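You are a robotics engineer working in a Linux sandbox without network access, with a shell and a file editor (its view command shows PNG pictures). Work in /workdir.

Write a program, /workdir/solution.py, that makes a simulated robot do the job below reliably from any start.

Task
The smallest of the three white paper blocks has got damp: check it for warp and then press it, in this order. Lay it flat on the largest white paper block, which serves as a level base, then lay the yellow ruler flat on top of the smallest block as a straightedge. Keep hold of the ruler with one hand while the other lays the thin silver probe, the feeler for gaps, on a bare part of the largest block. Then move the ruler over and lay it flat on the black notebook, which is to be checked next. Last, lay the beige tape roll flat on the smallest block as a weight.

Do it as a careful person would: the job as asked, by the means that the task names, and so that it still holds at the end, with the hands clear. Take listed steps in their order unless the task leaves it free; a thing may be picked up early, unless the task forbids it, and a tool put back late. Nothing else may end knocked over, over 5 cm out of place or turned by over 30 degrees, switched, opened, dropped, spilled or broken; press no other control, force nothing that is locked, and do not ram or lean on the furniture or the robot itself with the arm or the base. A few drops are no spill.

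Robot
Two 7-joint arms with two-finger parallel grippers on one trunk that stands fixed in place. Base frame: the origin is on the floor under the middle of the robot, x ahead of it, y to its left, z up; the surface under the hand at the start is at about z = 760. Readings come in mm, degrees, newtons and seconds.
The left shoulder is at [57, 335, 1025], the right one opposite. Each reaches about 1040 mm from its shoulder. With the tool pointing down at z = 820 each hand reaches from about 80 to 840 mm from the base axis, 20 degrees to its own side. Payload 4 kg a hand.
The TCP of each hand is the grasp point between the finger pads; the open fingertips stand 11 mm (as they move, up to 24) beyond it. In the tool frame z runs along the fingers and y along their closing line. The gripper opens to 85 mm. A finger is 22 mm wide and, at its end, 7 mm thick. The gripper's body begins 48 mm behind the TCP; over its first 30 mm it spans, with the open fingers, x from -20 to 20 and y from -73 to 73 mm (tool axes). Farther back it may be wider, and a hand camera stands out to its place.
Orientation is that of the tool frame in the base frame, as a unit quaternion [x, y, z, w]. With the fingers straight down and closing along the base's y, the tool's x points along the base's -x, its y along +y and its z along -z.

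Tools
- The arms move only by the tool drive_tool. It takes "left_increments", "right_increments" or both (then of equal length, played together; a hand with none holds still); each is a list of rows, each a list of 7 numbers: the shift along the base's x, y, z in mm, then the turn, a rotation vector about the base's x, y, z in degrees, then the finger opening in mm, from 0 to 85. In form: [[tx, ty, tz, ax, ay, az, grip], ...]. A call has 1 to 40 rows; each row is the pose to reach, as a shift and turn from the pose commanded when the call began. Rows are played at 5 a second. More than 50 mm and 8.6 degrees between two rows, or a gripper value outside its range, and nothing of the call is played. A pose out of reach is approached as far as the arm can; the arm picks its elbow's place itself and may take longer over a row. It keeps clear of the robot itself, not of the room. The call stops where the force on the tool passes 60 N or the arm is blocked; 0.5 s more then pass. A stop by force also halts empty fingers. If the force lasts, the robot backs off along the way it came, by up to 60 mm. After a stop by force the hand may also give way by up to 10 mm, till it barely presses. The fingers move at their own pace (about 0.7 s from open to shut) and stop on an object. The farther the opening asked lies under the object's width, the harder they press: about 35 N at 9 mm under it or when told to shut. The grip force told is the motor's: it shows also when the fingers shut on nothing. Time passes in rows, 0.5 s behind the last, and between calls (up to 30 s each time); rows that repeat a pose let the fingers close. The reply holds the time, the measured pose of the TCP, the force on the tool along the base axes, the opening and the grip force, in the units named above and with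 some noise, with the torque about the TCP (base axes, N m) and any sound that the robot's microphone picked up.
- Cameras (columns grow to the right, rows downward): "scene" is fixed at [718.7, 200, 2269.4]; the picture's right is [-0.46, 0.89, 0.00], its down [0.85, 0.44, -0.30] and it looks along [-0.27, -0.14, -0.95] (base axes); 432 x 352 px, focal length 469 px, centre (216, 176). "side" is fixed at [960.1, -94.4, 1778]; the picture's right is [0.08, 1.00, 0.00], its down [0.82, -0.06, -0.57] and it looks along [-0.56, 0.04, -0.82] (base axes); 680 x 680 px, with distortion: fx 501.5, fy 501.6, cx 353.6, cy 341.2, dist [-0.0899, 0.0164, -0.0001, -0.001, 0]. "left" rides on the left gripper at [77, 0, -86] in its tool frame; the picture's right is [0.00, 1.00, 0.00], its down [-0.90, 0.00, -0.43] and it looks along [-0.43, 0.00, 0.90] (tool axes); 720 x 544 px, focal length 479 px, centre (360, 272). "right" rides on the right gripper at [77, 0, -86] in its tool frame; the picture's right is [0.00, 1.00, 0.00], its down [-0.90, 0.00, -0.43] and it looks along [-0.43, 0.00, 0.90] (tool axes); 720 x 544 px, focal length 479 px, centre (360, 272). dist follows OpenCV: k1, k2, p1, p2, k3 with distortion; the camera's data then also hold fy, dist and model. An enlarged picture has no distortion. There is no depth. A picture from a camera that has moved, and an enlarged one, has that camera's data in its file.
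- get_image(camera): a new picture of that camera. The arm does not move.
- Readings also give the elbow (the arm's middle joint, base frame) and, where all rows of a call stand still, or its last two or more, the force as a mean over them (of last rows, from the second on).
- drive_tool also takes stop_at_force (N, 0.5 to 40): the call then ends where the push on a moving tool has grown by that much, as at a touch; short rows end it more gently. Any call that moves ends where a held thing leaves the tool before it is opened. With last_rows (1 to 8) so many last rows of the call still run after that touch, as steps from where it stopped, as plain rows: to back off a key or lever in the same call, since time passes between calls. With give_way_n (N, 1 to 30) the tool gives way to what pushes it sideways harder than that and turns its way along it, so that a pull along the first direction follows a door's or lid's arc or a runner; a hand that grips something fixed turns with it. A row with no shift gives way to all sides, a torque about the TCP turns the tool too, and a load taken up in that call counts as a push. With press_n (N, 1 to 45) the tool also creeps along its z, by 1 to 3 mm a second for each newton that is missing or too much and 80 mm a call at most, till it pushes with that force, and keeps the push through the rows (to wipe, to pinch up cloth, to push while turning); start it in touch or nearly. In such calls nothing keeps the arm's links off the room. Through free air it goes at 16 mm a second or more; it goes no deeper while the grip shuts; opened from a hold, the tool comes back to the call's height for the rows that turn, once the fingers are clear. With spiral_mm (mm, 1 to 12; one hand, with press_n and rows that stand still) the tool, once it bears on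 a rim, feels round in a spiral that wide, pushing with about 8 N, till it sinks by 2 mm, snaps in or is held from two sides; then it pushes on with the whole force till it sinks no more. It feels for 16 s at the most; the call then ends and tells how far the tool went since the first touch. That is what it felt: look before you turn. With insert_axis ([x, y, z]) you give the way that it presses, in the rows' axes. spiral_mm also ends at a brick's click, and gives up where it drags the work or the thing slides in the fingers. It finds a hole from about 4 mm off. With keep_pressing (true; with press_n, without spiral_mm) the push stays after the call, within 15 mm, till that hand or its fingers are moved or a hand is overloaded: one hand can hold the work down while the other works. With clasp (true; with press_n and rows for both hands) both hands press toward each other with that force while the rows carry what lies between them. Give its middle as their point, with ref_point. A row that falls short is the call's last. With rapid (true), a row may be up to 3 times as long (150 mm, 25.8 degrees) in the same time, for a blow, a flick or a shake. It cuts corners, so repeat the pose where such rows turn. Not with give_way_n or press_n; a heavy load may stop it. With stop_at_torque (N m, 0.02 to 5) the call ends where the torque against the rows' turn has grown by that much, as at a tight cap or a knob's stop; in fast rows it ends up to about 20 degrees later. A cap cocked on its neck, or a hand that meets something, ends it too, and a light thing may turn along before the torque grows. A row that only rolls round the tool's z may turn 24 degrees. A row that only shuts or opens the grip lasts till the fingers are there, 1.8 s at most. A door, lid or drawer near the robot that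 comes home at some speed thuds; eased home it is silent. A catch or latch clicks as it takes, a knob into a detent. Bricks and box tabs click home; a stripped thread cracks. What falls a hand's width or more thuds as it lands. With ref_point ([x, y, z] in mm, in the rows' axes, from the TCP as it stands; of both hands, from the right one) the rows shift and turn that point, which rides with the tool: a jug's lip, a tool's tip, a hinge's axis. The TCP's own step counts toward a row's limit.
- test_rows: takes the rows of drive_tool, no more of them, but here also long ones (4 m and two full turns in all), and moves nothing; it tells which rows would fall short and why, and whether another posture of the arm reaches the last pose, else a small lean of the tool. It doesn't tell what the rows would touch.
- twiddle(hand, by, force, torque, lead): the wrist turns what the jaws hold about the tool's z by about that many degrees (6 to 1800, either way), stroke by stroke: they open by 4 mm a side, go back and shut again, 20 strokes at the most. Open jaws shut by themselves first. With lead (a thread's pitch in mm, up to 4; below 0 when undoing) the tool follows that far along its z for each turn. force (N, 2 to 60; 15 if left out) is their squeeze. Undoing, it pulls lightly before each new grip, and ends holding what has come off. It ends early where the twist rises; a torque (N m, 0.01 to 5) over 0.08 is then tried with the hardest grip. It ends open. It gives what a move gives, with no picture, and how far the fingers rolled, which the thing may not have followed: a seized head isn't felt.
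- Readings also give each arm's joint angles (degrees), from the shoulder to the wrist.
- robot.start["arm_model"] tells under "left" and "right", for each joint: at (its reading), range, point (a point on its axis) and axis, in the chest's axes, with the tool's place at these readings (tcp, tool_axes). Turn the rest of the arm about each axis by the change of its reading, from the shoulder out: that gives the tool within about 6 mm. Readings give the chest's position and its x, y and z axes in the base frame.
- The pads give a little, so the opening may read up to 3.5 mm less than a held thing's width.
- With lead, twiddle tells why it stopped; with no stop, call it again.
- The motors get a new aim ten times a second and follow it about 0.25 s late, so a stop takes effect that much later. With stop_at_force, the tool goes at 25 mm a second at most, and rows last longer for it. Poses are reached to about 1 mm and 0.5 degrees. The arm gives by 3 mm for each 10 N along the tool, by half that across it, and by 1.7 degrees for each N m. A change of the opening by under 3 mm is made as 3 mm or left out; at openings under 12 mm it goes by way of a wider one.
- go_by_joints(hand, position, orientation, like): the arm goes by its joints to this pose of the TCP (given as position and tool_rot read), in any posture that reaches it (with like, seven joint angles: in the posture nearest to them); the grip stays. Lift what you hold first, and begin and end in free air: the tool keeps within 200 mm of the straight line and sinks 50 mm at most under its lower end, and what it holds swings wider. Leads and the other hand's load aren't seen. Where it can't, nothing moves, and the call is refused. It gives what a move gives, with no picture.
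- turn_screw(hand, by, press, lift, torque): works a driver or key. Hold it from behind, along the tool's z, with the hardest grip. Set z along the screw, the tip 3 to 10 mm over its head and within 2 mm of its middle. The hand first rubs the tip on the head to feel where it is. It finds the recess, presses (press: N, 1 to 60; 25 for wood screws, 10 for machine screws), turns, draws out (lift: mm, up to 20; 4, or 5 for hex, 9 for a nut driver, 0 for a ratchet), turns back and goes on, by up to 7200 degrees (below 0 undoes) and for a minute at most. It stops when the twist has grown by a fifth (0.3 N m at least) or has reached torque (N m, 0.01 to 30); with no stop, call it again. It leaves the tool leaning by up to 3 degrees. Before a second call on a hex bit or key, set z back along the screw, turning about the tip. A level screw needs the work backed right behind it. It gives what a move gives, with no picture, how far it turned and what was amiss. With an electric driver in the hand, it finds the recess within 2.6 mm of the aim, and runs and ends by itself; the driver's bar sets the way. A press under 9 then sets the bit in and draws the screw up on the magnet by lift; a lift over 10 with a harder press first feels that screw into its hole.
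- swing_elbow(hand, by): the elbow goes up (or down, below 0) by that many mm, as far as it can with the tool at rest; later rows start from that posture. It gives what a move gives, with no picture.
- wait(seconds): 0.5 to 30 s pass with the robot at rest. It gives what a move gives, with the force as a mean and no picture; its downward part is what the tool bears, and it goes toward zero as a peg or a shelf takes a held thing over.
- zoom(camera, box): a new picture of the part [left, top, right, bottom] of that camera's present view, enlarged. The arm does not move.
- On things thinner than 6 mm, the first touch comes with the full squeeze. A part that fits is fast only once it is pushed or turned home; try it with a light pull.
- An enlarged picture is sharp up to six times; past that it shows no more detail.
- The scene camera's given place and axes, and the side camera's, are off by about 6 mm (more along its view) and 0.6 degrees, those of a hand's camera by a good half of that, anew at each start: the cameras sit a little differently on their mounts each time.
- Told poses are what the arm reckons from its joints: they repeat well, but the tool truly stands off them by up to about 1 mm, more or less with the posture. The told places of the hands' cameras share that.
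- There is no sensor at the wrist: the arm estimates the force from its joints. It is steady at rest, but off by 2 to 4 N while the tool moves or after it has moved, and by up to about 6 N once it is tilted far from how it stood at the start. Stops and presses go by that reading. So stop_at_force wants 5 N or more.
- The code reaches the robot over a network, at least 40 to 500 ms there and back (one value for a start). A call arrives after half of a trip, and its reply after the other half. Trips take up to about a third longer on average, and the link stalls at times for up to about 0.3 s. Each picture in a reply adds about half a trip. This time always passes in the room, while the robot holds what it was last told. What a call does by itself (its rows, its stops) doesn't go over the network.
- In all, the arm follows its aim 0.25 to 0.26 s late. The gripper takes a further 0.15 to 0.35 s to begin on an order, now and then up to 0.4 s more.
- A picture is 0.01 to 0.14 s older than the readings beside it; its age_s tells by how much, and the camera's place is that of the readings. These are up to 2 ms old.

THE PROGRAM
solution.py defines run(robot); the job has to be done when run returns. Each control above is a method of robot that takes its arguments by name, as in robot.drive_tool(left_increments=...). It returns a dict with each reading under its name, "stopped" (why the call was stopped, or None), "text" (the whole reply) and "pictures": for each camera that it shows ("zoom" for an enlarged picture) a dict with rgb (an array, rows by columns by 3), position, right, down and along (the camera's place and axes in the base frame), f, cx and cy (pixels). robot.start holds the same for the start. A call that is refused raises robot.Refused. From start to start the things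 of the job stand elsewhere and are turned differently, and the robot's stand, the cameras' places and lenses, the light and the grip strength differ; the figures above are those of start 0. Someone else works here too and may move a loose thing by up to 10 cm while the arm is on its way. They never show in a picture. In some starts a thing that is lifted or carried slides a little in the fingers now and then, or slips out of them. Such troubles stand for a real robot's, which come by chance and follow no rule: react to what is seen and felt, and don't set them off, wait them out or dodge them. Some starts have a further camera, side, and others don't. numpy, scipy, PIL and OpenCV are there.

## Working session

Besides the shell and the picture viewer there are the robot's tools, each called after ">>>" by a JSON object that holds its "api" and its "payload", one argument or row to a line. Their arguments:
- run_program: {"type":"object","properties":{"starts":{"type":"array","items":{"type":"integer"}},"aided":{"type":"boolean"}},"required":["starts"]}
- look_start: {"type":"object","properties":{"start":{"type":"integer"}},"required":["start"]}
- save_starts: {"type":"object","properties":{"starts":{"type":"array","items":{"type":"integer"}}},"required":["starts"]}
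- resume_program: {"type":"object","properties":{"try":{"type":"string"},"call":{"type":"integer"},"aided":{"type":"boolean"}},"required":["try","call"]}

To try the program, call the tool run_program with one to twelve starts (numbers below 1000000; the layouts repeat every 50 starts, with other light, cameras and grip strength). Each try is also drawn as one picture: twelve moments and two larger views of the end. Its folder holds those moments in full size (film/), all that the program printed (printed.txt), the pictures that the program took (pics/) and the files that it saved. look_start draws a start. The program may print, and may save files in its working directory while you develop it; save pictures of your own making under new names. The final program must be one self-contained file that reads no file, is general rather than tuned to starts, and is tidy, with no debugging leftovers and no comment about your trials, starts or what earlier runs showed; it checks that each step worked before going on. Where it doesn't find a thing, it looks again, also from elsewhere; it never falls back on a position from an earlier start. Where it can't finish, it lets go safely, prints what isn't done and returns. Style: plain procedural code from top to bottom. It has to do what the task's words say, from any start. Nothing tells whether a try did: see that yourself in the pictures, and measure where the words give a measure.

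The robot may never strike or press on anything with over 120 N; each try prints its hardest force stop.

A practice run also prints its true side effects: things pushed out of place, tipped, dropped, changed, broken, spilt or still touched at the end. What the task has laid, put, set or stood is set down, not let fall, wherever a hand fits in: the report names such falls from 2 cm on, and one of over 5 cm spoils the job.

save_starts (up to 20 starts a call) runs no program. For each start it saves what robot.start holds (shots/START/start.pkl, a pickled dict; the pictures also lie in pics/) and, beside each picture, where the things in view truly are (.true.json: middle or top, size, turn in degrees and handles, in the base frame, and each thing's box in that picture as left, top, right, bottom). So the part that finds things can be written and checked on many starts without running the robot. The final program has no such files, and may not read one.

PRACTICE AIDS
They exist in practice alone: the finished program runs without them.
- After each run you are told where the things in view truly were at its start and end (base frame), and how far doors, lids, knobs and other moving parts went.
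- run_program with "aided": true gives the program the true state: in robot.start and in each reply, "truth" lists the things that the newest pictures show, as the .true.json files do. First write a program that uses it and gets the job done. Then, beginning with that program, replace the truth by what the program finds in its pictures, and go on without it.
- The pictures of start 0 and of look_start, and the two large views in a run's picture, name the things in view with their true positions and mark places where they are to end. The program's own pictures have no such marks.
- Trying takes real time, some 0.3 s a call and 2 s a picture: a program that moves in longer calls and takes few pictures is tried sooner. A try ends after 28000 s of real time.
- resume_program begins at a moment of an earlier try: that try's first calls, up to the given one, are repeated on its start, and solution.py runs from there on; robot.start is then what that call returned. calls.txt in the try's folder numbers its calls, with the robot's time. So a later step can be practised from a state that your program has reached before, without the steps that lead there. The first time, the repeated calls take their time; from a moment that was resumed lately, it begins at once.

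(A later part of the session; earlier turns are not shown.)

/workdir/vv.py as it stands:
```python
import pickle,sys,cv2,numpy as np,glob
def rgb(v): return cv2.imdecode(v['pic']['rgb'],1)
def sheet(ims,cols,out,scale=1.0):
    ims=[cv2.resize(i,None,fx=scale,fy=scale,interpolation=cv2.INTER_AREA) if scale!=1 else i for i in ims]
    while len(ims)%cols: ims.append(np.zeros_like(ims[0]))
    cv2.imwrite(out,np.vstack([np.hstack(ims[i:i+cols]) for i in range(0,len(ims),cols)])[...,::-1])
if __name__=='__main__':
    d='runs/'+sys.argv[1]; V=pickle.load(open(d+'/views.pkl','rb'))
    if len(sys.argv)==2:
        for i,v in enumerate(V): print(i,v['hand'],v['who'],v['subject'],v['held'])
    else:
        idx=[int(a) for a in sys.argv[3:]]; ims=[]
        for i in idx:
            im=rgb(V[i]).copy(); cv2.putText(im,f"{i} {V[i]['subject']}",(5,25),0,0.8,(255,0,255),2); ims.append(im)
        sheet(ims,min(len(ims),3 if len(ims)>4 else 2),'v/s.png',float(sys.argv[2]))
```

>>> {"api": "run_program", "payload": {
  "starts": [111,112,113,114,115,116,117,118,119,120],
  "aided": true
}}

```text
start 111: the program ran to its end; ended at 236 s after 123 calls; force stops 0; side effects: none; picture: runs/020_start111/film.png
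truly, at the start (base frame, mm): postcard block middle [440.0, -208.0, 765.0], turned 175.0 degrees; large paper block middle [474.0, 88.0, 765.0], turned -4.0 degrees; ruler middle [560.0, 350.0, 761.0], turned -90.0 degrees; stirring probe middle [584.0, -160.0, 764.0], turned -57.0 degrees; notebook middle [458.0, 360.0, 766.0], turned -2.0 degrees; masking tape middle [527.0, -448.0, 772.0], turned 30.0 degrees; burnt sienna tube middle [678.0, -238.0, 768.0], turned -94.0 degrees; palette tin middle [680.0, -120.0, 767.0], turned -90.0 degrees; cerulean blue tube middle [684.0, -275.0, 768.0], turned -87.0 degrees; quinacridone gold half pan middle [698.0, 210.0, 765.0], turned 12.0 degrees; burnt sienna tube cap middle [715.0, -240.0, 770.0], turned -94.0 degrees; naphthol red half pan middle [708.0, 180.0, 765.0], turned -92.0 degrees; alizarin crimson half pan middle [708.0, 159.0, 765.0], turned -91.0 degrees; ultramarine blue half pan middle [707.0, 132.0, 765.0], turned -84.0 degrees; quinacridone red half pan middle [716.0, 200.0, 765.0], turned -98.0 degrees; quinacridone burnt orange half pan middle [714.0, 225.0, 765.0], turned -55.0 degrees
truly, at the end (base frame, mm): postcard block middle [515.0, 80.0, 775.0], turned 175.0 degrees; large paper block middle [474.0, 88.0, 765.0], turned -4.0 degrees; ruler middle [461.0, 364.0, 774.0], turned -92.0 degrees; stirring probe middle [375.0, 95.0, 773.0], turned -93.0 degrees; notebook middle [458.0, 360.0, 766.0], turned -2.0 degrees; masking tape middle [514.0, 80.0, 792.0], turned 33.0 degrees; watercolor block middle [695.0, 450.0, 765.0], turned -87.0 degrees; sponge middle [665.0, 605.0, 776.0]; fine marker middle [684.0, -347.0, 765.0], turned -96.0 degrees; pencil middle [710.0, -420.0, 764.0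], turned 6.0 degrees; cerulean blue tube middle [684.0, -275.0, 768.0], turned -87.0 degrees; marker cap middle [734.0, -351.0, 765.0], turned -96.0 degrees; burnt sienna tube middle [678.0, -238.0, 768.0], turned -94.0 degrees; cerulean blue tube cap middle [721.0, -273.0, 770.0], turned -87.0 degrees; arylide yellow deep half pan middle [717.0, 267.0, 765.0], turned 4.0 degrees; burnt sienna tube cap middle [715.0, -240.0, 770.0], turned -94.0 degrees
truly, parts that move: palette tin lid turns from 0 (shut) to 182 (open) degrees: 182 at the start, 182 to 182 on the way, 182 at the end; scale tare button slides from 0 (shut) to 2 (open) mm: -0 at the start, -0 to -0 on the way, -0 at the end
The ruler is not in the left hand.
Done.

start 112: the program ran to its end; ended at 199 s after 117 calls; force stops 0; side effects: none; picture: runs/020_start112/film.png
truly, at the start (base frame, mm): postcard block middle [450.0, -165.0, 765.0], turned 40.0 degrees; large paper block middle [509.0, 68.0, 765.0], turned 5.0 degrees; ruler middle [561.0, 392.0, 761.0], turned 94.0 degrees; stirring probe middle [560.0, -200.0, 764.0], turned -90.0 degrees; notebook middle [438.0, 529.0, 766.0], turned -8.0 degrees; masking tape middle [540.0, -504.0, 772.0], turned 34.0 degrees; quinacridone gold half pan middle [698.0, 210.0, 765.0], turned 12.0 degrees; naphthol red half pan middle [708.0, 180.0, 765.0], turned -92.0 degrees; alizarin crimson half pan middle [708.0, 159.0, 765.0], turned -91.0 degrees; quinacridone burnt orange half pan middle [714.0, 225.0, 765.0], turned -56.0 degrees; quinacridone red half pan middle [717.0, 199.0, 765.0], turned -98.0 degrees; ultramarine blue half pan middle [707.0, 132.0, 765.0], turned -84.0 degrees; french ultramarine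 half pan middle [703.0, 108.0, 765.0], turned -84.0 degrees; quinacridone gold tube middle [684.0, 56.0, 766.0], turned 3.0 degrees; arylide yellow deep half pan middle [717.0, 266.0, 765.0], turned 4.0 degrees; sap green half pan middle [705.0, 88.0, 765.0], turned -92.0 degrees
truly, at the end (base frame, mm): postcard block middle [544.0, 71.0, 775.0], turned 6.0 degrees; large paper block middle [509.0, 68.0, 765.0], turned 5.0 degrees; ruler middle [443.0, 527.0, 774.0], turned 82.0 degrees; stirring probe middle [412.0, 60.0, 773.0], turned -85.0 degrees; notebook middle [438.0, 529.0, 766.0], turned -8.0 degrees; masking tape middle [543.0, 67.0, 792.0], turned 35.0 degrees; watercolor block middle [695.0, 450.0, 765.0], turned -87.0 degrees; sponge middle [665.0, 605.0, 776.0]; fine marker middle [684.0, -347.0, 765.0], turned -96.0 degrees; pencil middle [710.0, -420.0, 764.0], turned 6.0 degrees; cerulean blue tube middle [684.0, -275.0, 768.0], turned -87.0 degrees; marker cap middle [734.0, -352.0, 765.0], turned -96.0 degrees; burnt sienna tube middle [678.0, -238.0, 768.0], turned -94.0 degrees; cerulean blue tube cap middle [721.0, -273.0, 770.0], turned -87.0 degrees; arylide yellow deep half pan middle [717.0, 266.0, 765.0], turned 4.0 degrees; burnt sienna tube cap middle [715.0, -240.0, 770.0], turned -94.0 degrees
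truly, parts that move: palette tin lid turns from 0 (shut) to 182 (open) degrees: 182 at the start, 182 to 182 on the way, 182 at the end; scale tare button slides from 0 (shut) to 2 (open) mm: -0 at the start, -0 to -0 on the way, -0 at the end
The ruler is not in the left hand.
Done.

start 113: the program ran to its end; ended at 178 s after 96 calls; force stops 0; side effects: none; picture: runs/020_start113/film.png
truly, at the start (base frame, mm): postcard block middle [374.0, -228.0, 765.0], turned 161.0 degrees; large paper block middle [388.0, 2.0, 765.0], turned -95.0 degrees; ruler middle [528.0, 344.0, 761.0], turned 86.0 degrees; stirring probe middle [535.0, -238.0, 764.0], turned -95.0 degrees; notebook middle [399.0, 424.0, 766.0], turned 174.0 degrees; masking tape middle [391.0, -449.0, 772.0], turned 144.0 degrees; quinacridone gold half pan middle [648.0, 210.0, 765.0], turned 12.0 degrees; naphthol red half pan middle [658.0, 180.0, 765.0], turned -92.0 degrees; alizarin crimson half pan middle [658.0, 159.0, 765.0], turned -91.0 degrees; ultramarine blue half pan middle [657.0, 132.0, 765.0], turned -84.0 degrees; quinacridone red half pan middle [667.0, 199.0, 765.0], turned -98.0 degrees; quinacridone burnt orange half pan middle [664.0, 225.0, 765.0], turned -56.0 degrees; french ultramarine half pan middle [653.0, 108.0, 765.0], turned -84.0 degrees; quinacridone gold tube middle [634.0, 56.0, 766.0], turned 3.0 degrees; sap green half pan middle [655.0, 88.0, 765.0], turned -92.0 degrees; burnt sienna tube middle [628.0, -238.0, 768.0], turned -94.0 degrees
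truly, at the end (base frame, mm): postcard block middle [396.0, 49.0, 775.0], turned 174.0 degrees; large paper block middle [388.0, 2.0, 765.0], turned -95.0 degrees; ruler middle [397.0, 425.0, 774.0], turned 84.0 degrees; stirring probe middle [379.0, -97.0, 773.0], turned -5.0 degrees; notebook middle [399.0, 424.0, 766.0], turned 174.0 degrees; masking tape middle [396.0, 49.0, 792.0], turned 144.0 degrees; watercolor block middle [645.0, 450.0, 765.0], turned -87.0 degrees; fine marker middle [634.0, -347.0, 765.0], turned -96.0 degrees; sponge middle [615.0, 605.0, 776.0]; pencil middle [660.0, -420.0, 764.0], turned 6.0 degrees; cerulean blue tube middle [634.0, -275.0, 768.0], turned -87.0 degrees; marker cap middle [684.0, -352.0, 765.0], turned -96.0 degrees; burnt sienna tube middle [628.0, -238.0, 768.0], turned -94.0 degrees; cerulean blue tube cap middle [671.0, -273.0, 770.0], turned -87.0 degrees; arylide yellow deep half pan middle [667.0, 266.0, 765.0], turned 4.0 degrees; round brush middle [743.0, 451.0, 764.0], turned 91.0 degrees
truly, parts that move: palette tin lid turns from 0 (shut) to 182 (open) degrees: 182 at the start, 182 to 182 on the way, 182 at the end; scale tare button slides from 0 (shut) to 2 (open) mm: -0 at the start, -0 to -0 on the way, -0 at the end
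Done.

start 114: the program ran to its end; ended at 171 s after 97 calls; force stops 0; side effects: none; picture: runs/020_start114/film.png
truly, at the start (base frame, mm): postcard block middle [435.0, -246.0, 765.0], turned 180.0 degrees; large paper block middle [527.0, 34.0, 765.0], turned -93.0 degrees; ruler middle [566.0, 393.0, 761.0], turned 97.0 degrees; stirring probe middle [606.0, -191.0, 764.0], turned 98.0 degrees; notebook middle [429.0, 430.0, 766.0], turned -172.0 degrees; masking tape middle [526.0, -394.0, 772.0], turned 135.0 degrees; burnt sienna tube middle [678.0, -238.0, 768.0], turned -94.0 degrees; arylide yellow deep half pan middle [717.0, 266.0, 765.0], turned 4.0 degrees; quinacridone gold half pan middle [698.0, 210.0, 765.0], turned 12.0 degrees; palette tin middle [680.0, -120.0, 767.0], turned -90.0 degrees; quinacridone burnt orange half pan middle [714.0, 225.0, 765.0], turned -56.0 degrees; cerulean blue tube middle [684.0, -275.0, 768.0], turned -87.0 degrees; quinacridone red half pan middle [717.0, 199.0, 765.0], turned -98.0 degrees; naphthol red half pan middle [708.0, 180.0, 765.0], turned -92.0 degrees; burnt sienna tube cap middle [715.0, -240.0, 770.0], turned -94.0 degrees; watercolor block middle [695.0, 450.0, 765.0], turned -87.0 degrees
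truly, at the end (base frame, mm): postcard block middle [527.0, 81.0, 775.0], turned 175.0 degrees; large paper block middle [527.0, 34.0, 765.0], turned -93.0 degrees; ruler middle [426.0, 431.0, 774.0], turned 97.0 degrees; stirring probe middle [518.0, -65.0, 773.0], turned 177.0 degrees; notebook middle [429.0, 430.0, 766.0], turned -172.0 degrees; masking tape middle [526.0, 81.0, 792.0], turned 136.0 degrees; watercolor block middle [695.0, 450.0, 765.0], turned -87.0 degrees; sponge middle [665.0, 605.0, 776.0]; fine marker middle [684.0, -347.0, 765.0], turned -96.0 degrees; pencil middle [710.0, -420.0, 764.0], turned 6.0 degrees; cerulean blue tube middle [684.0, -275.0, 768.0], turned -87.0 degrees; marker cap middle [734.0, -352.0, 765.0], turned -96.0 degrees; burnt sienna tube middle [678.0, -238.0, 768.0], turned -94.0 degrees; cerulean blue tube cap middle [721.0, -273.0, 770.0], turned -87.0 degrees; arylide yellow deep half pan middle [717.0, 266.0, 765.0], turned 4.0 degrees; burnt sienna tube cap middle [715.0, -240.0, 770.0], turned -94.0 degrees
truly, parts that move: palette tin lid turns from 0 (shut) to 182 (open) degrees: 182 at the start, 182 to 182 on the way, 182 at the end
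Done.

start 115: the program ran to its end; ended at 211 s after 111 calls; force stops 0; side effects: none; picture: runs/020_start115/film.png
truly, at the start (base frame, mm): postcard block middle [402.0, -142.0, 765.0], turned -25.0 degrees; large paper block middle [463.0, 102.0, 765.0], turned 84.0 degrees; ruler middle [510.0, 400.0, 761.0], turned -90.0 degrees; stirring probe middle [510.0, -150.0, 764.0], turned -90.0 degrees; notebook middle [369.0, 395.0, 766.0], turned 173.0 degrees; masking tape middle [497.0, -462.0, 772.0], turned 32.0 degrees; burnt sienna tube middle [628.0, -188.0, 768.0], turned -94.0 degrees; cerulean blue tube middle [634.0, -225.0, 768.0], turned -87.0 degrees; fine marker middle [634.0, -297.0, 765.0], turned -96.0 degrees; burnt sienna tube cap middle [665.0, -190.0, 770.0], turned -94.0 degrees; cerulean blue tube cap middle [671.0, -223.0, 770.0], turned -87.0 degrees; palette tin middle [630.0, -70.0, 767.0], turned -90.0 degrees; marker cap middle [684.0, -301.0, 765.0], turned -96.0 degrees; pencil middle [660.0, -370.0, 764.0], turned 6.0 degrees; palette tin lid middle [703.0, -70.0, 766.0], turned to 182.0 degrees (shut 0.0, open 182.0); quinacridone gold half pan middle [648.0, 260.0, 765.0], turned 12.0 degrees
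truly, at the end (base frame, mm): postcard block middle [467.0, 154.0, 775.0], turned -8.0 degrees; large paper block middle [463.0, 102.0, 765.0], turned 84.0 degrees; ruler middle [366.0, 395.0, 774.0], turned -98.0 degrees; stirring probe middle [453.0, 2.0, 773.0], turned -6.0 degrees; notebook middle [369.0, 395.0, 766.0], turned 173.0 degrees; masking tape middle [466.0, 153.0, 792.0], turned 31.0 degrees; watercolor block middle [645.0, 500.0, 765.0], turned -87.0 degrees; pencil middle [660.0, -370.0, 764.0], turned 6.0 degrees; fine marker middle [634.0, -297.0, 765.0], turned -96.0 degrees; sponge middle [615.0, 655.0, 776.0]; arylide yellow deep half pan middle [667.0, 317.0, 765.0], turned 4.0 degrees; quinacridone gold half pan middle [648.0, 260.0, 765.0], turned 12.0 degrees; quinacridone burnt orange half pan middle [664.0, 275.0, 765.0], turned -55.0 degrees; marker cap middle [684.0, -301.0, 765.0], turned -96.0 degrees; cerulean blue tube middle [634.0, -225.0, 768.0], turned -87.0 degrees; round brush middle [743.0, 501.0, 764.0], turned 91.0 degrees
truly, parts that move: palette tin lid turns from 0 (shut) to 182 (open) degrees: 182 at the start, 182 to 182 on the way, 182 at the end; scale tare button slides from 0 (shut) to 2 (open) mm: -0 at the start, -0 to -0 on the way, -0 at the end
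A hand met something beside the small block.
Done.

start 116: the program ran to its end; ended at 207 s after 105 calls; force stops 0; side effects: none; picture: runs/020_start116/film.png
truly, at the start (base frame, mm): postcard block middle [470.0, -150.0, 765.0], turned -90.0 degrees; large paper block middle [480.0, 100.0, 765.0], turned -90.0 degrees; ruler middle [560.0, 400.0, 761.0], turned -90.0 degrees; stirring probe middle [583.0, -188.0, 764.0], turned 124.0 degrees; notebook middle [423.0, 410.0, 766.0], turned -170.0 degrees; masking tape middle [409.0, -331.0, 772.0], turned 57.0 degrees; burnt sienna tube middle [678.0, -188.0, 768.0], turned -94.0 degrees; cerulean blue tube middle [684.0, -225.0, 768.0], turned -87.0 degrees; quinacridone gold half pan middle [698.0, 260.0, 765.0], turned 12.0 degrees; arylide yellow deep half pan middle [717.0, 316.0, 765.0], turned 4.0 degrees; burnt sienna tube cap middle [715.0, -190.0, 770.0], turned -94.0 degrees; palette tin middle [680.0, -70.0, 767.0], turned -90.0 degrees; quinacridone burnt orange half pan middle [714.0, 275.0, 765.0], turned -56.0 degrees; fine marker middle [684.0, -297.0, 765.0], turned -96.0 degrees; quinacridone red half pan middle [717.0, 249.0, 765.0], turned -98.0 degrees; cerulean blue tube cap middle [721.0, -223.0, 770.0], turned -87.0 degrees
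truly, at the end (base frame, mm): postcard block middle [479.0, 139.0, 775.0], turned -90.0 degrees; large paper block middle [480.0, 100.0, 765.0], turned -90.0 degrees; ruler middle [421.0, 408.0, 774.0], turned -80.0 degrees; stirring probe middle [476.0, 1.0, 773.0], turned -180.0 degrees; notebook middle [423.0, 410.0, 766.0], turned -170.0 degrees; masking tape middle [478.0, 139.0, 792.0], turned 61.0 degrees; watercolor block middle [695.0, 500.0, 765.0], turned -87.0 degrees; pencil middle [710.0, -370.0, 764.0], turned 6.0 degrees; fine marker middle [684.0, -297.0, 765.0], turned -96.0 degrees; sponge middle [665.0, 655.0, 776.0]; arylide yellow deep half pan middle [717.0, 316.0, 765.0], turned 4.0 degrees; quinacridone gold half pan middle [698.0, 260.0, 765.0], turned 12.0 degrees; quinacridone burnt orange half pan middle [714.0, 275.0, 765.0], turned -56.0 degrees; cerulean blue tube middle [684.0, -225.0, 768.0], turned -87.0 degrees; marker cap middle [734.0, -302.0, 765.0], turned -96.0 degrees; quinacridone red half pan middle [717.0, 249.0, 765.0], turned -98.0 degrees
truly, parts that move: palette tin lid turns from 0 (shut) to 182 (open) degrees: 182 at the start, 182 to 182 on the way, 182 at the end
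Done.

start 117: the program ran to its end; ended at 237 s after 155 calls; force stops 0; side effects: none; picture: runs/020_start117/film.png
truly, at the start (base frame, mm): postcard block middle [470.0, -200.0, 765.0], turned -90.0 degrees; large paper block middle [503.0, 47.0, 765.0], turned -81.0 degrees; ruler middle [560.0, 350.0, 761.0], turned -90.0 degrees; stirring probe middle [560.0, -200.0, 764.0], turned -90.0 degrees; notebook middle [440.0, 370.0, 766.0], turned 0.0 degrees; masking tape middle [475.0, -456.0, 772.0], turned 132.0 degrees; quinacridone gold half pan middle [698.0, 210.0, 765.0], turned 12.0 degrees; quinacridone gold tube middle [684.0, 56.0, 766.0], turned 3.0 degrees; alizarin crimson half pan middle [708.0, 159.0, 765.0], turned -91.0 degrees; naphthol red half pan middle [708.0, 180.0, 765.0], turned -92.0 degrees; ultramarine blue half pan middle [707.0, 132.0, 765.0], turned -84.0 degrees; french ultramarine half pan middle [703.0, 108.0, 765.0], turned -84.0 degrees; sap green half pan middle [705.0, 88.0, 765.0], turned -92.0 degrees; quinacridone red half pan middle [716.0, 200.0, 765.0], turned -98.0 degrees; quinacridone burnt orange half pan middle [714.0, 225.0, 765.0], turned -55.0 degrees; leaf green half pan middle [705.0, 65.0, 765.0], turned -88.0 degrees
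truly, at the end (base frame, mm): postcard block middle [492.0, 88.0, 775.0], turned -79.0 degrees; large paper block middle [503.0, 47.0, 765.0], turned -81.0 degrees; ruler middle [443.0, 369.0, 774.0], turned -90.0 degrees; stirring probe middle [518.0, -50.0, 773.0], turned 9.0 degrees; notebook middle [440.0, 370.0, 766.0], turned 0.0 degrees; masking tape middle [492.0, 87.0, 792.0], turned 132.0 degrees; watercolor block middle [695.0, 450.0, 765.0], turned -87.0 degrees; sponge middle [665.0, 605.0, 776.0]; fine marker middle [684.0, -347.0, 765.0], turned -96.0 degrees; pencil middle [710.0, -420.0, 764.0], turned 6.0 degrees; cerulean blue tube middle [684.0, -275.0, 768.0], turned -87.0 degrees; marker cap middle [734.0, -351.0, 765.0], turned -96.0 degrees; burnt sienna tube middle [678.0, -238.0, 768.0], turned -94.0 degrees; cerulean blue tube cap middle [721.0, -273.0, 770.0], turned -87.0 degrees; arylide yellow deep half pan middle [717.0, 267.0, 765.0], turned 4.0 degrees; burnt sienna tube cap middle [715.0, -240.0, 770.0], turned -94.0 degrees
truly, parts that move: palette tin lid turns from 0 (shut) to 182 (open) degrees: 182 at the start, 182 to 182 on the way, 182 at the end
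The ruler is not in the left hand.
The ruler is not in the left hand.
The ruler is not in the left hand.
The notebook is not under the ruler as it should be.
Done.

start 118: the program ran to its end; ended at 239 s after 138 calls; force stops 0; side effects: none; picture: runs/020_start118/film.png
truly, at the start (base frame, mm): postcard block middle [355.0, -304.0, 765.0], turned 93.0 degrees; large paper block middle [403.0, 50.0, 765.0], turned 81.0 degrees; ruler middle [528.0, 550.0, 761.0], turned -92.0 degrees; stirring probe middle [487.0, -276.0, 764.0], turned 117.0 degrees; notebook middle [397.0, 521.0, 766.0], turned 178.0 degrees; masking tape middle [397.0, -509.0, 772.0], turned 128.0 degrees; quinacridone gold half pan middle [648.0, 210.0, 765.0], turned 12.0 degrees; naphthol red half pan middle [658.0, 180.0, 765.0], turned -92.0 degrees; alizarin crimson half pan middle [658.0, 159.0, 765.0], turned -91.0 degrees; quinacridone red half pan middle [667.0, 199.0, 765.0], turned -98.0 degrees; ultramarine blue half pan middle [657.0, 132.0, 765.0], turned -84.0 degrees; quinacridone burnt orange half pan middle [664.0, 225.0, 765.0], turned -56.0 degrees; french ultramarine half pan middle [653.0, 108.0, 765.0], turned -84.0 degrees; quinacridone gold tube middle [634.0, 56.0, 766.0], turned 3.0 degrees; sap green half pan middle [655.0, 88.0, 765.0], turned -92.0 degrees; arylide yellow deep half pan middle [667.0, 266.0, 765.0], turned 4.0 degrees
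truly, at the end (base frame, mm): postcard block middle [407.0, 88.0, 775.0], turned 82.0 degrees; large paper block middle [403.0, 50.0, 765.0], turned 81.0 degrees; ruler middle [396.0, 520.0, 774.0], turned -92.0 degrees; stirring probe middle [388.0, -46.0, 773.0], turned 171.0 degrees; notebook middle [397.0, 521.0, 766.0], turned 178.0 degrees; masking tape middle [406.0, 86.0, 792.0], turned 129.0 degrees; watercolor block middle [645.0, 450.0, 765.0], turned -87.0 degrees; fine marker middle [634.0, -347.0, 765.0], turned -96.0 degrees; sponge middle [615.0, 605.0, 776.0]; pencil middle [660.0, -420.0, 764.0], turned 6.0 degrees; cerulean blue tube middle [634.0, -275.0, 768.0], turned -87.0 degrees; marker cap middle [684.0, -352.0, 765.0], turned -96.0 degrees; burnt sienna tube middle [628.0, -238.0, 768.0], turned -94.0 degrees; cerulean blue tube cap middle [671.0, -273.0, 770.0], turned -87.0 degrees; arylide yellow deep half pan middle [667.0, 266.0, 765.0], turned 4.0 degrees; round brush middle [743.0, 451.0, 764.0], turned 91.0 degrees
truly, parts that move: palette tin lid turns from 0 (shut) to 182 (open) degrees: 182 at the start, 182 to 182 on the way, 182 at the end; scale tare button slides from 0 (shut) to 2 (open) mm: -0 at the start, -0 to -0 on the way, -0 at the end
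The ruler is not in the left hand.
The ruler is not in the left hand.
The ruler is not in the left hand.
Done.

start 119: the program ran to its end; ended at 192 s after 117 calls; force stops 0; side effects: none; picture: runs/020_start119/film.png
truly, at the start (base frame, mm): postcard block middle [420.0, -234.0, 765.0], turned -14.0 degrees; large paper block middle [471.0, -28.0, 765.0], turned -178.0 degrees; ruler middle [478.0, 155.0, 761.0], turned 3.0 degrees; stirring probe middle [575.0, -278.0, 764.0], turned 110.0 degrees; notebook middle [472.0, 455.0, 766.0], turned 88.0 degrees; masking tape middle [442.0, -584.0, 772.0], turned -30.0 degrees; quinacridone gold half pan middle [698.0, 160.0, 765.0], turned 12.0 degrees; naphthol red half pan middle [708.0, 130.0, 765.0], turned -92.0 degrees; alizarin crimson half pan middle [708.0, 109.0, 765.0], turned -91.0 degrees; quinacridone burnt orange half pan middle [714.0, 175.0, 765.0], turned -56.0 degrees; quinacridone red half pan middle [717.0, 149.0, 765.0], turned -98.0 degrees; ultramarine blue half pan middle [707.0, 82.0, 765.0], turned -84.0 degrees; arylide yellow deep half pan middle [717.0, 216.0, 765.0], turned 4.0 degrees; french ultramarine half pan middle [703.0, 58.0, 765.0], turned -84.0 degrees; quinacridone gold tube middle [684.0, 6.0, 766.0], turned 3.0 degrees; sap green half pan middle [705.0, 38.0, 765.0], turned -92.0 degrees
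truly, at the end (base frame, mm): postcard block middle [510.0, -26.0, 775.0], turned 3.0 degrees; large paper block middle [471.0, -28.0, 765.0], turned -178.0 degrees; ruler middle [457.0, 460.0, 774.0], turned -2.0 degrees; stirring probe middle [373.0, -29.0, 773.0], turned 93.0 degrees; notebook middle [472.0, 455.0, 766.0], turned 88.0 degrees; masking tape middle [510.0, -26.0, 792.0], turned -29.0 degrees; sponge middle [665.0, 555.0, 776.0]; fine marker middle [684.0, -397.0, 765.0], turned -96.0 degrees; watercolor block middle [695.0, 400.0, 765.0], turned -87.0 degrees; pencil middle [710.0, -470.0, 764.0], turned 6.0 degrees; cerulean blue tube middle [684.0, -325.0, 768.0], turned -87.0 degrees; burnt sienna tube middle [678.0, -288.0, 768.0], turned -94.0 degrees; marker cap middle [734.0, -402.0, 765.0], turned -96.0 degrees; round brush middle [793.0, 401.0, 764.0], turned 91.0 degrees; arylide yellow deep half pan middle [717.0, 216.0, 765.0], turned 4.0 degrees; rag middle [706.0, 720.0, 764.0], its own corners [[613.0, 788.0, 761.0], [633.0, 643.0, 761.0], [795.0, 654.0, 766.0], [781.0, 808.0, 761.0]], 90% lying open
truly, parts that move: palette tin lid turns from 0 (shut) to 182 (open) degrees: 182 at the start, 182 to 182 on the way, 182 at the end
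Done.

start 120: the program ran to its end; ended at 319 s after 209 calls; force stops 0; side effects: drawer ruler doesn't lie flat; picture: runs/020_start120/film.png
truly, at the start (base frame, mm): postcard block middle [364.0, -185.0, 765.0], turned -73.0 degrees; large paper block middle [430.0, 50.0, 765.0], turned -90.0 degrees; ruler middle [510.0, 350.0, 761.0], turned -90.0 degrees; stirring probe middle [344.0, -384.0, 764.0], turned 92.0 degrees; notebook middle [384.0, 281.0, 766.0], turned -87.0 degrees; masking tape middle [456.0, -439.0, 772.0], turned -128.0 degrees; quinacridone gold tube middle [634.0, 56.0, 766.0], turned 3.0 degrees; ultramarine blue half pan middle [657.0, 132.0, 765.0], turned -84.0 degrees; alizarin crimson half pan middle [658.0, 159.0, 765.0], turned -91.0 degrees; french ultramarine half pan middle [653.0, 108.0, 765.0], turned -84.0 degrees; naphthol red half pan middle [658.0, 180.0, 765.0], turned -92.0 degrees; quinacridone gold half pan middle [648.0, 210.0, 765.0], turned 12.0 degrees; sap green half pan middle [655.0, 88.0, 765.0], turned -92.0 degrees; quinacridone red half pan middle [667.0, 199.0, 765.0], turned -98.0 degrees; leaf green half pan middle [655.0, 65.0, 765.0], turned -88.0 degrees; quinacridone burnt orange half pan middle [664.0, 225.0, 765.0], turned -56.0 degrees
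truly, at the end (base frame, mm): postcard block middle [428.0, 90.0, 775.0], turned -90.0 degrees; large paper block middle [430.0, 50.0, 765.0], turned -90.0 degrees; ruler middle [407.0, 187.0, 769.0], turned -177.0 degrees; stirring probe middle [428.0, -51.0, 773.0], turned -180.0 degrees; notebook middle [384.0, 281.0, 766.0], turned -87.0 degrees; masking tape middle [456.0, -439.0, 772.0], turned -128.0 degrees; watercolor block middle [645.0, 450.0, 765.0], turned -87.0 degrees; sponge middle [615.0, 605.0, 776.0]; fine marker middle [634.0, -347.0, 765.0], turned -96.0 degrees; pencil middle [660.0, -420.0, 764.0], turned 6.0 degrees; cerulean blue tube middle [634.0, -275.0, 768.0], turned -87.0 degrees; marker cap middle [684.0, -352.0, 765.0], turned -96.0 degrees; burnt sienna tube middle [628.0, -238.0, 768.0], turned -94.0 degrees; cerulean blue tube cap middle [671.0, -273.0, 770.0], turned -87.0 degrees; arylide yellow deep half pan middle [667.0, 266.0, 765.0], turned 4.0 degrees; round brush middle [743.0, 451.0, 764.0], turned 91.0 degrees
truly, parts that move: palette tin lid turns from 0 (shut) to 182 (open) degrees: 182 at the start, 182 to 182 on the way, 182 at the end
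The ruler is not in the left hand.
The ruler is not in the left hand.
The fingers met something beside the ruler.
The fingers met something beside the ruler.
The fingers met something beside the ruler.
The fingers met something beside the ruler.
The fingers met something beside the ruler.
The fingers met something beside the ruler.
The fingers met something beside the ruler.
The fingers met something beside the ruler.
The fingers met something beside the ruler.
The fingers met something beside the ruler.
The fingers met something beside the ruler.
The fingers met something beside the ruler.
Stopped: the ruler could not be picked up. Not done: lay the ruler on the notebook; lay the tape on the small block.
```

```bash
cd /workdir && n=$(grep -n "not in the left" runs/020_start120/log.txt | tail -1 | cut -d: -f1); sed -n "$((n-4)),$((n+50))p" runs/020_start120/log.txt | cut -c1-180; grep "grip ruler\|touch_down" runs/020_start120/log.txt | tail -32 | cut -c1-120
```

```text
  -> try_pinch True
lay_on left notebook
    87 t154.6 lay_on |l [401.0, 210.0, 817.7] y2 F[-0.4, -1.1, 1.0] g22.3 j111 stopped in row 5 (left hand): the held thing left the tool
        >> ruler [407.0, 186.0, 769.0] -177.0 tilt 19
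PRINT The ruler is not in the left hand.
  -> lay_on False
pick_up left ruler
find left ruler
    88 t156.7 find |l [348.5, 219.3, 1103.4] y-10 F[1.4, 0.8, -0.2] g85.1 j145 
    view 29 left find ruler
   recognise ruler True [406.7, 185.4, 2.7, 766.0] ERR [-0.3, -0.6, -0.3, -1.6] cpu 0.7 seen 1.00 agree 0.99 worst 0.75 pin 1 at [407.0, 185.0, 3.0, 766.0]
slide_free left ruler
  -> slide_free False
   grip ruler mid [12.   1.5] turn 0.0 open 42.0 free -26.0
try_pinch left ruler
    90 t159.9 try_pinch |l [419.3, 186.7, 847.3] y3 F[0.9, 0.8, 1.3] g42.3 j114 
    view 30 left still_there ruler
   confirm ruler True [407.6, 185.1, 2.6, 766.0] ERR [0.6, -0.9, -0.4, -1.6] cpu 0.0 seen 0.61 agree 0.96 worst 0.45 pin 0 at [408.0, 185.0, 3.0, 766.0]
    92 t161.3 try_pinch |l [419.5, 186.9, 817.9] y3 F[0.2, 0.3, -0.5] g42.3 j110 
    93 t163.4 touch_down |l [420.0, 186.8, 801.7] y3 F[0.6, 0.3, 1.5] g42.3 j109 stopped in row 7 (left hand): touch
    94 t164.6 touch_down |l [419.8, 186.9, 801.7] y3 F[0.8, 0.2, 0.8] g42.3 j109 stopped in row 3 (left hand): touch
PRINT The fingers met something beside the ruler.
  -> try_pinch False
    95 t166.1 pick_up |l [419.1, 187.5, 847.3] y3 F[-0.2, 1.4, -0.6] g42.3 j114 
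find left ruler
    96 t167.9 find |l [357.3, 196.0, 1103.6] y-14 F[-0.1, 0.1, 0.3] g85.1 j146 
    view 31 left find ruler
   recognise ruler True [406.2, 185.2, 2.7, 766.0] ERR [-0.8, -0.8, -0.3, -1.6] cpu 0.7 seen 0.97 agree 0.99 worst 0.78 pin 1 at [406.0, 185.0, 3.0, 766.0]
slide_free left ruler
  -> slide_free False
   grip ruler mid [12.   1.5] turn 0.0 open 42.0 free -26.0
try_pinch left ruler
    98 t170.9 try_pinch |l [417.6, 187.7, 847.1] y3 F[1.8, 0.6, 0.4] g42.1 j115 
    view 32 left still_there ruler
   confirm ruler True [407.0, 184.8, 2.6, 766.0] ERR [-0.0, -1.2, -0.4, -1.6] cpu 0.0 seen 0.60 agree 0.96 worst 0.44 pin 0 at [407.0, 185.0, 3.0, 766.0]
    100 t172.2 try_pinch |l [418.7, 186.7, 816.9] y3 F[1.1, -1.2, 0.5] g42.1 j111 
    101 t174.5 touch_down |l [419.8, 187.1, 801.6] y3 F[1.1, 0.3, 1.1] g42.1 j110 stopped in row 8 (left hand): touch
    102 t175.8 touch_down |l [419.7, 186.5, 801.5] y3 F[1.5, 0.3, 0.9] g42.1 j110 stopped in row 3 (left hand): touch
PRINT The fingers met something beside the ruler.
  -> try_pinch False
    103 t177.2 pick_up |l [419.5, 187.0, 846.5] y3 F[0.5, -0.9, -1.4] g42.1 j114 
locate left large block
    104 t179.1 locate |l [398.7, 65.4, 1054.6] y-27 F[0.4, -0.2, -1.5] g85.1 j140 
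    view 33 left locate large block
   confirm large block True [429.7, 49.0, 90.0, 760.0] ERR [-0.3, -1.0, 0.0, 0.0] cpu 0.0 seen 0.76 agree 1.00 worst 1.00 pin 1 at [430.0, 49.0, 90.0, 760.0]
locate left notebook
    106 t181.2 locate |l [346.3, 277.3, 1053.9] y-0 F[0.9, 1.4, -1.0] g85.1 j142 
    view 34 left locate notebook
   confirm notebook True [384.3, 276.2, 3.5, 760.0] ERR [0.3, -4.8, 0.5, 0.0] cpu 0.0 seen 0.70 agree 1.00 worst 1.00 pin 1 at [384.0, 276.0, 3.0, 760.0]
locate left small block
    108 t183.9 locate |l [395.0, 105.4, 1054.9] y-23 F[0.9, 0.4, 0.2] g85.1 j138 
    view 35 left locate small block
   confirm small block True [427.4, 89.0, 90.1, 770.0] ERR [-0.6, -1.0, 0.1, 0.0] cpu 0.0 seen 1.00 agree 1.00 worst 0.99 pin 1 at [427.0, 89.0, 90.0, 770.0]
find left ruler
    110 t185.5 find |l [355.8, 196.9, 1103.5] y-13 F[-0.4, 0.5, -0.6] g85.1 j143 
    101 t174.5 touch_down |l [419.8, 187.1, 801.6] y3 F[1.1, 0.3, 1.1] g42.1 j110 stopped in row 8 (left hand): touch
    102 t175.8 touch_down |l [419.7, 186.5, 801.5] y3 F[1.5, 0.3, 0.9] g42.1 j110 stopped in row 3 (left hand): touch
   grip ruler mid [12.   1.5] turn 0.0 open 42.0 free -27.0
    115 t192.8 touch_down |l [421.1, 186.2, 801.8] y3 F[0.4, 1.8, 0.8] g42.3 j108 stopped in row 7 (left hand): touch
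    116 t194.0 touch_down |l [421.0, 185.8, 801.8] y2 F[-0.4, 1.1, 0.9] g42.3 j108 stopped in row 3 (left hand): touch
   grip ruler mid [-0.  -1.5] turn 0.0 open 42.0 free -24.0
    123 t204.8 touch_down |l [405.2, 184.1, 801.7] y3 F[0.6, 1.4, 1.3] g42.3 j106 stopped in row 8 (left hand): touch
    124 t206.0 touch_down |l [405.3, 183.3, 801.9] y3 F[0.1, 0.3, 0.8] g42.3 j106 stopped in row 3 (left hand): touch
   grip ruler mid [-0.  -1.5] turn 0.0 open 42.0 free -24.0
    131 t216.4 touch_down |l [406.2, 183.8, 801.8] y2 F[-0.1, 1.8, 0.2] g42.3 j108 stopped in row 8 (left hand): touch
    132 t217.6 touch_down |l [406.1, 183.9, 801.8] y2 F[-0.6, 2.0, 0.6] g42.3 j108 stopped in row 2 (left hand): touch
   grip ruler mid [12.   1.5] turn 0.0 open 42.0 free -27.0
    145 t233.3 touch_down |l [418.4, 186.2, 801.6] y3 F[-0.6, 0.1, 0.5] g42.3 j108 stopped in row 8 (left hand): touch
    146 t234.4 touch_down |l [418.4, 186.5, 801.6] y3 F[-0.4, -0.2, 1.8] g42.3 j108 stopped in row 2 (left hand): touch
   grip ruler mid [-0.  -1.5] turn 0.0 open 42.0 free -24.0
    153 t244.7 touch_down |l [407.4, 183.4, 801.6] y3 F[1.6, 1.0, 0.8] g42.3 j107 stopped in row 8 (left hand): touch
    154 t245.8 touch_down |l [407.0, 183.1, 801.6] y3 F[0.8, -0.2, 0.5] g42.3 j106 stopped in row 3 (left hand): touch
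   grip ruler mid [-0.  -1.5] turn 0.0 open 42.0 free -24.0
    161 t256.4 touch_down |l [406.9, 182.5, 801.7] y3 F[-0.4, 0.4, 1.3] g42.1 j107 stopped in row 8 (left hand): touch
    162 t257.6 touch_down |l [407.1, 183.4, 801.8] y3 F[0.4, 1.1, 2.0] g41.6 j107 stopped in row 3 (left hand): touch
   grip ruler mid [24.   1.5] turn 0.0 open 42.0 free -26.8
    175 t273.3 touch_down |l [431.5, 187.9, 801.7] y3 F[-0.1, 0.2, 1.7] g42.8 j109 stopped in row 8 (left hand): touch
    176 t274.6 touch_down |l [431.6, 187.6, 801.7] y3 F[0.7, -0.2, 0.2] g42.8 j109 stopped in row 3 (left hand): touch
   grip ruler mid [12.   1.5] turn 0.0 open 42.0 free -27.0
    183 t284.4 touch_down |l [419.8, 187.5, 801.8] y3 F[0.2, 0.9, 1.0] g41.6 j108 stopped in row 7 (left hand): touch
    184 t285.6 touch_down |l [419.8, 187.4, 801.8] y3 F[0.4, 1.1, 0.5] g41.6 j108 stopped in row 2 (left hand): touch
   grip ruler mid [-0.  -1.5] turn 0.0 open 42.0 free -24.2
    191 t295.8 touch_down |l [406.2, 183.4, 801.6] y3 F[-0.9, 1.3, 1.8] g42.3 j107 stopped in row 8 (left hand): touch
    192 t297.1 touch_down |l [406.5, 182.9, 801.6] y3 F[-0.1, 2.1, -0.3] g42.3 j108 stopped in row 3 (left hand): touch
   grip ruler mid [12.   1.5] turn 0.0 open 42.0 free -27.0
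    205 t312.9 touch_down |l [420.6, 187.8, 801.6] y3 F[-0.2, 0.6, 0.2] g42.3 j109 stopped in row 8 (left hand): touch
    206 t314.1 touch_down |l [420.6, 187.4, 801.6] y3 F[0.9, 1.3, 0.6] g42.3 j109 stopped in row 3 (left hand): touch
```

```bash
cd /workdir && export OMP_NUM_THREADS=1; timeout 100 python3 vv.py 020_start120 0.8 29 30 33 34
```

```text
(no output)
```

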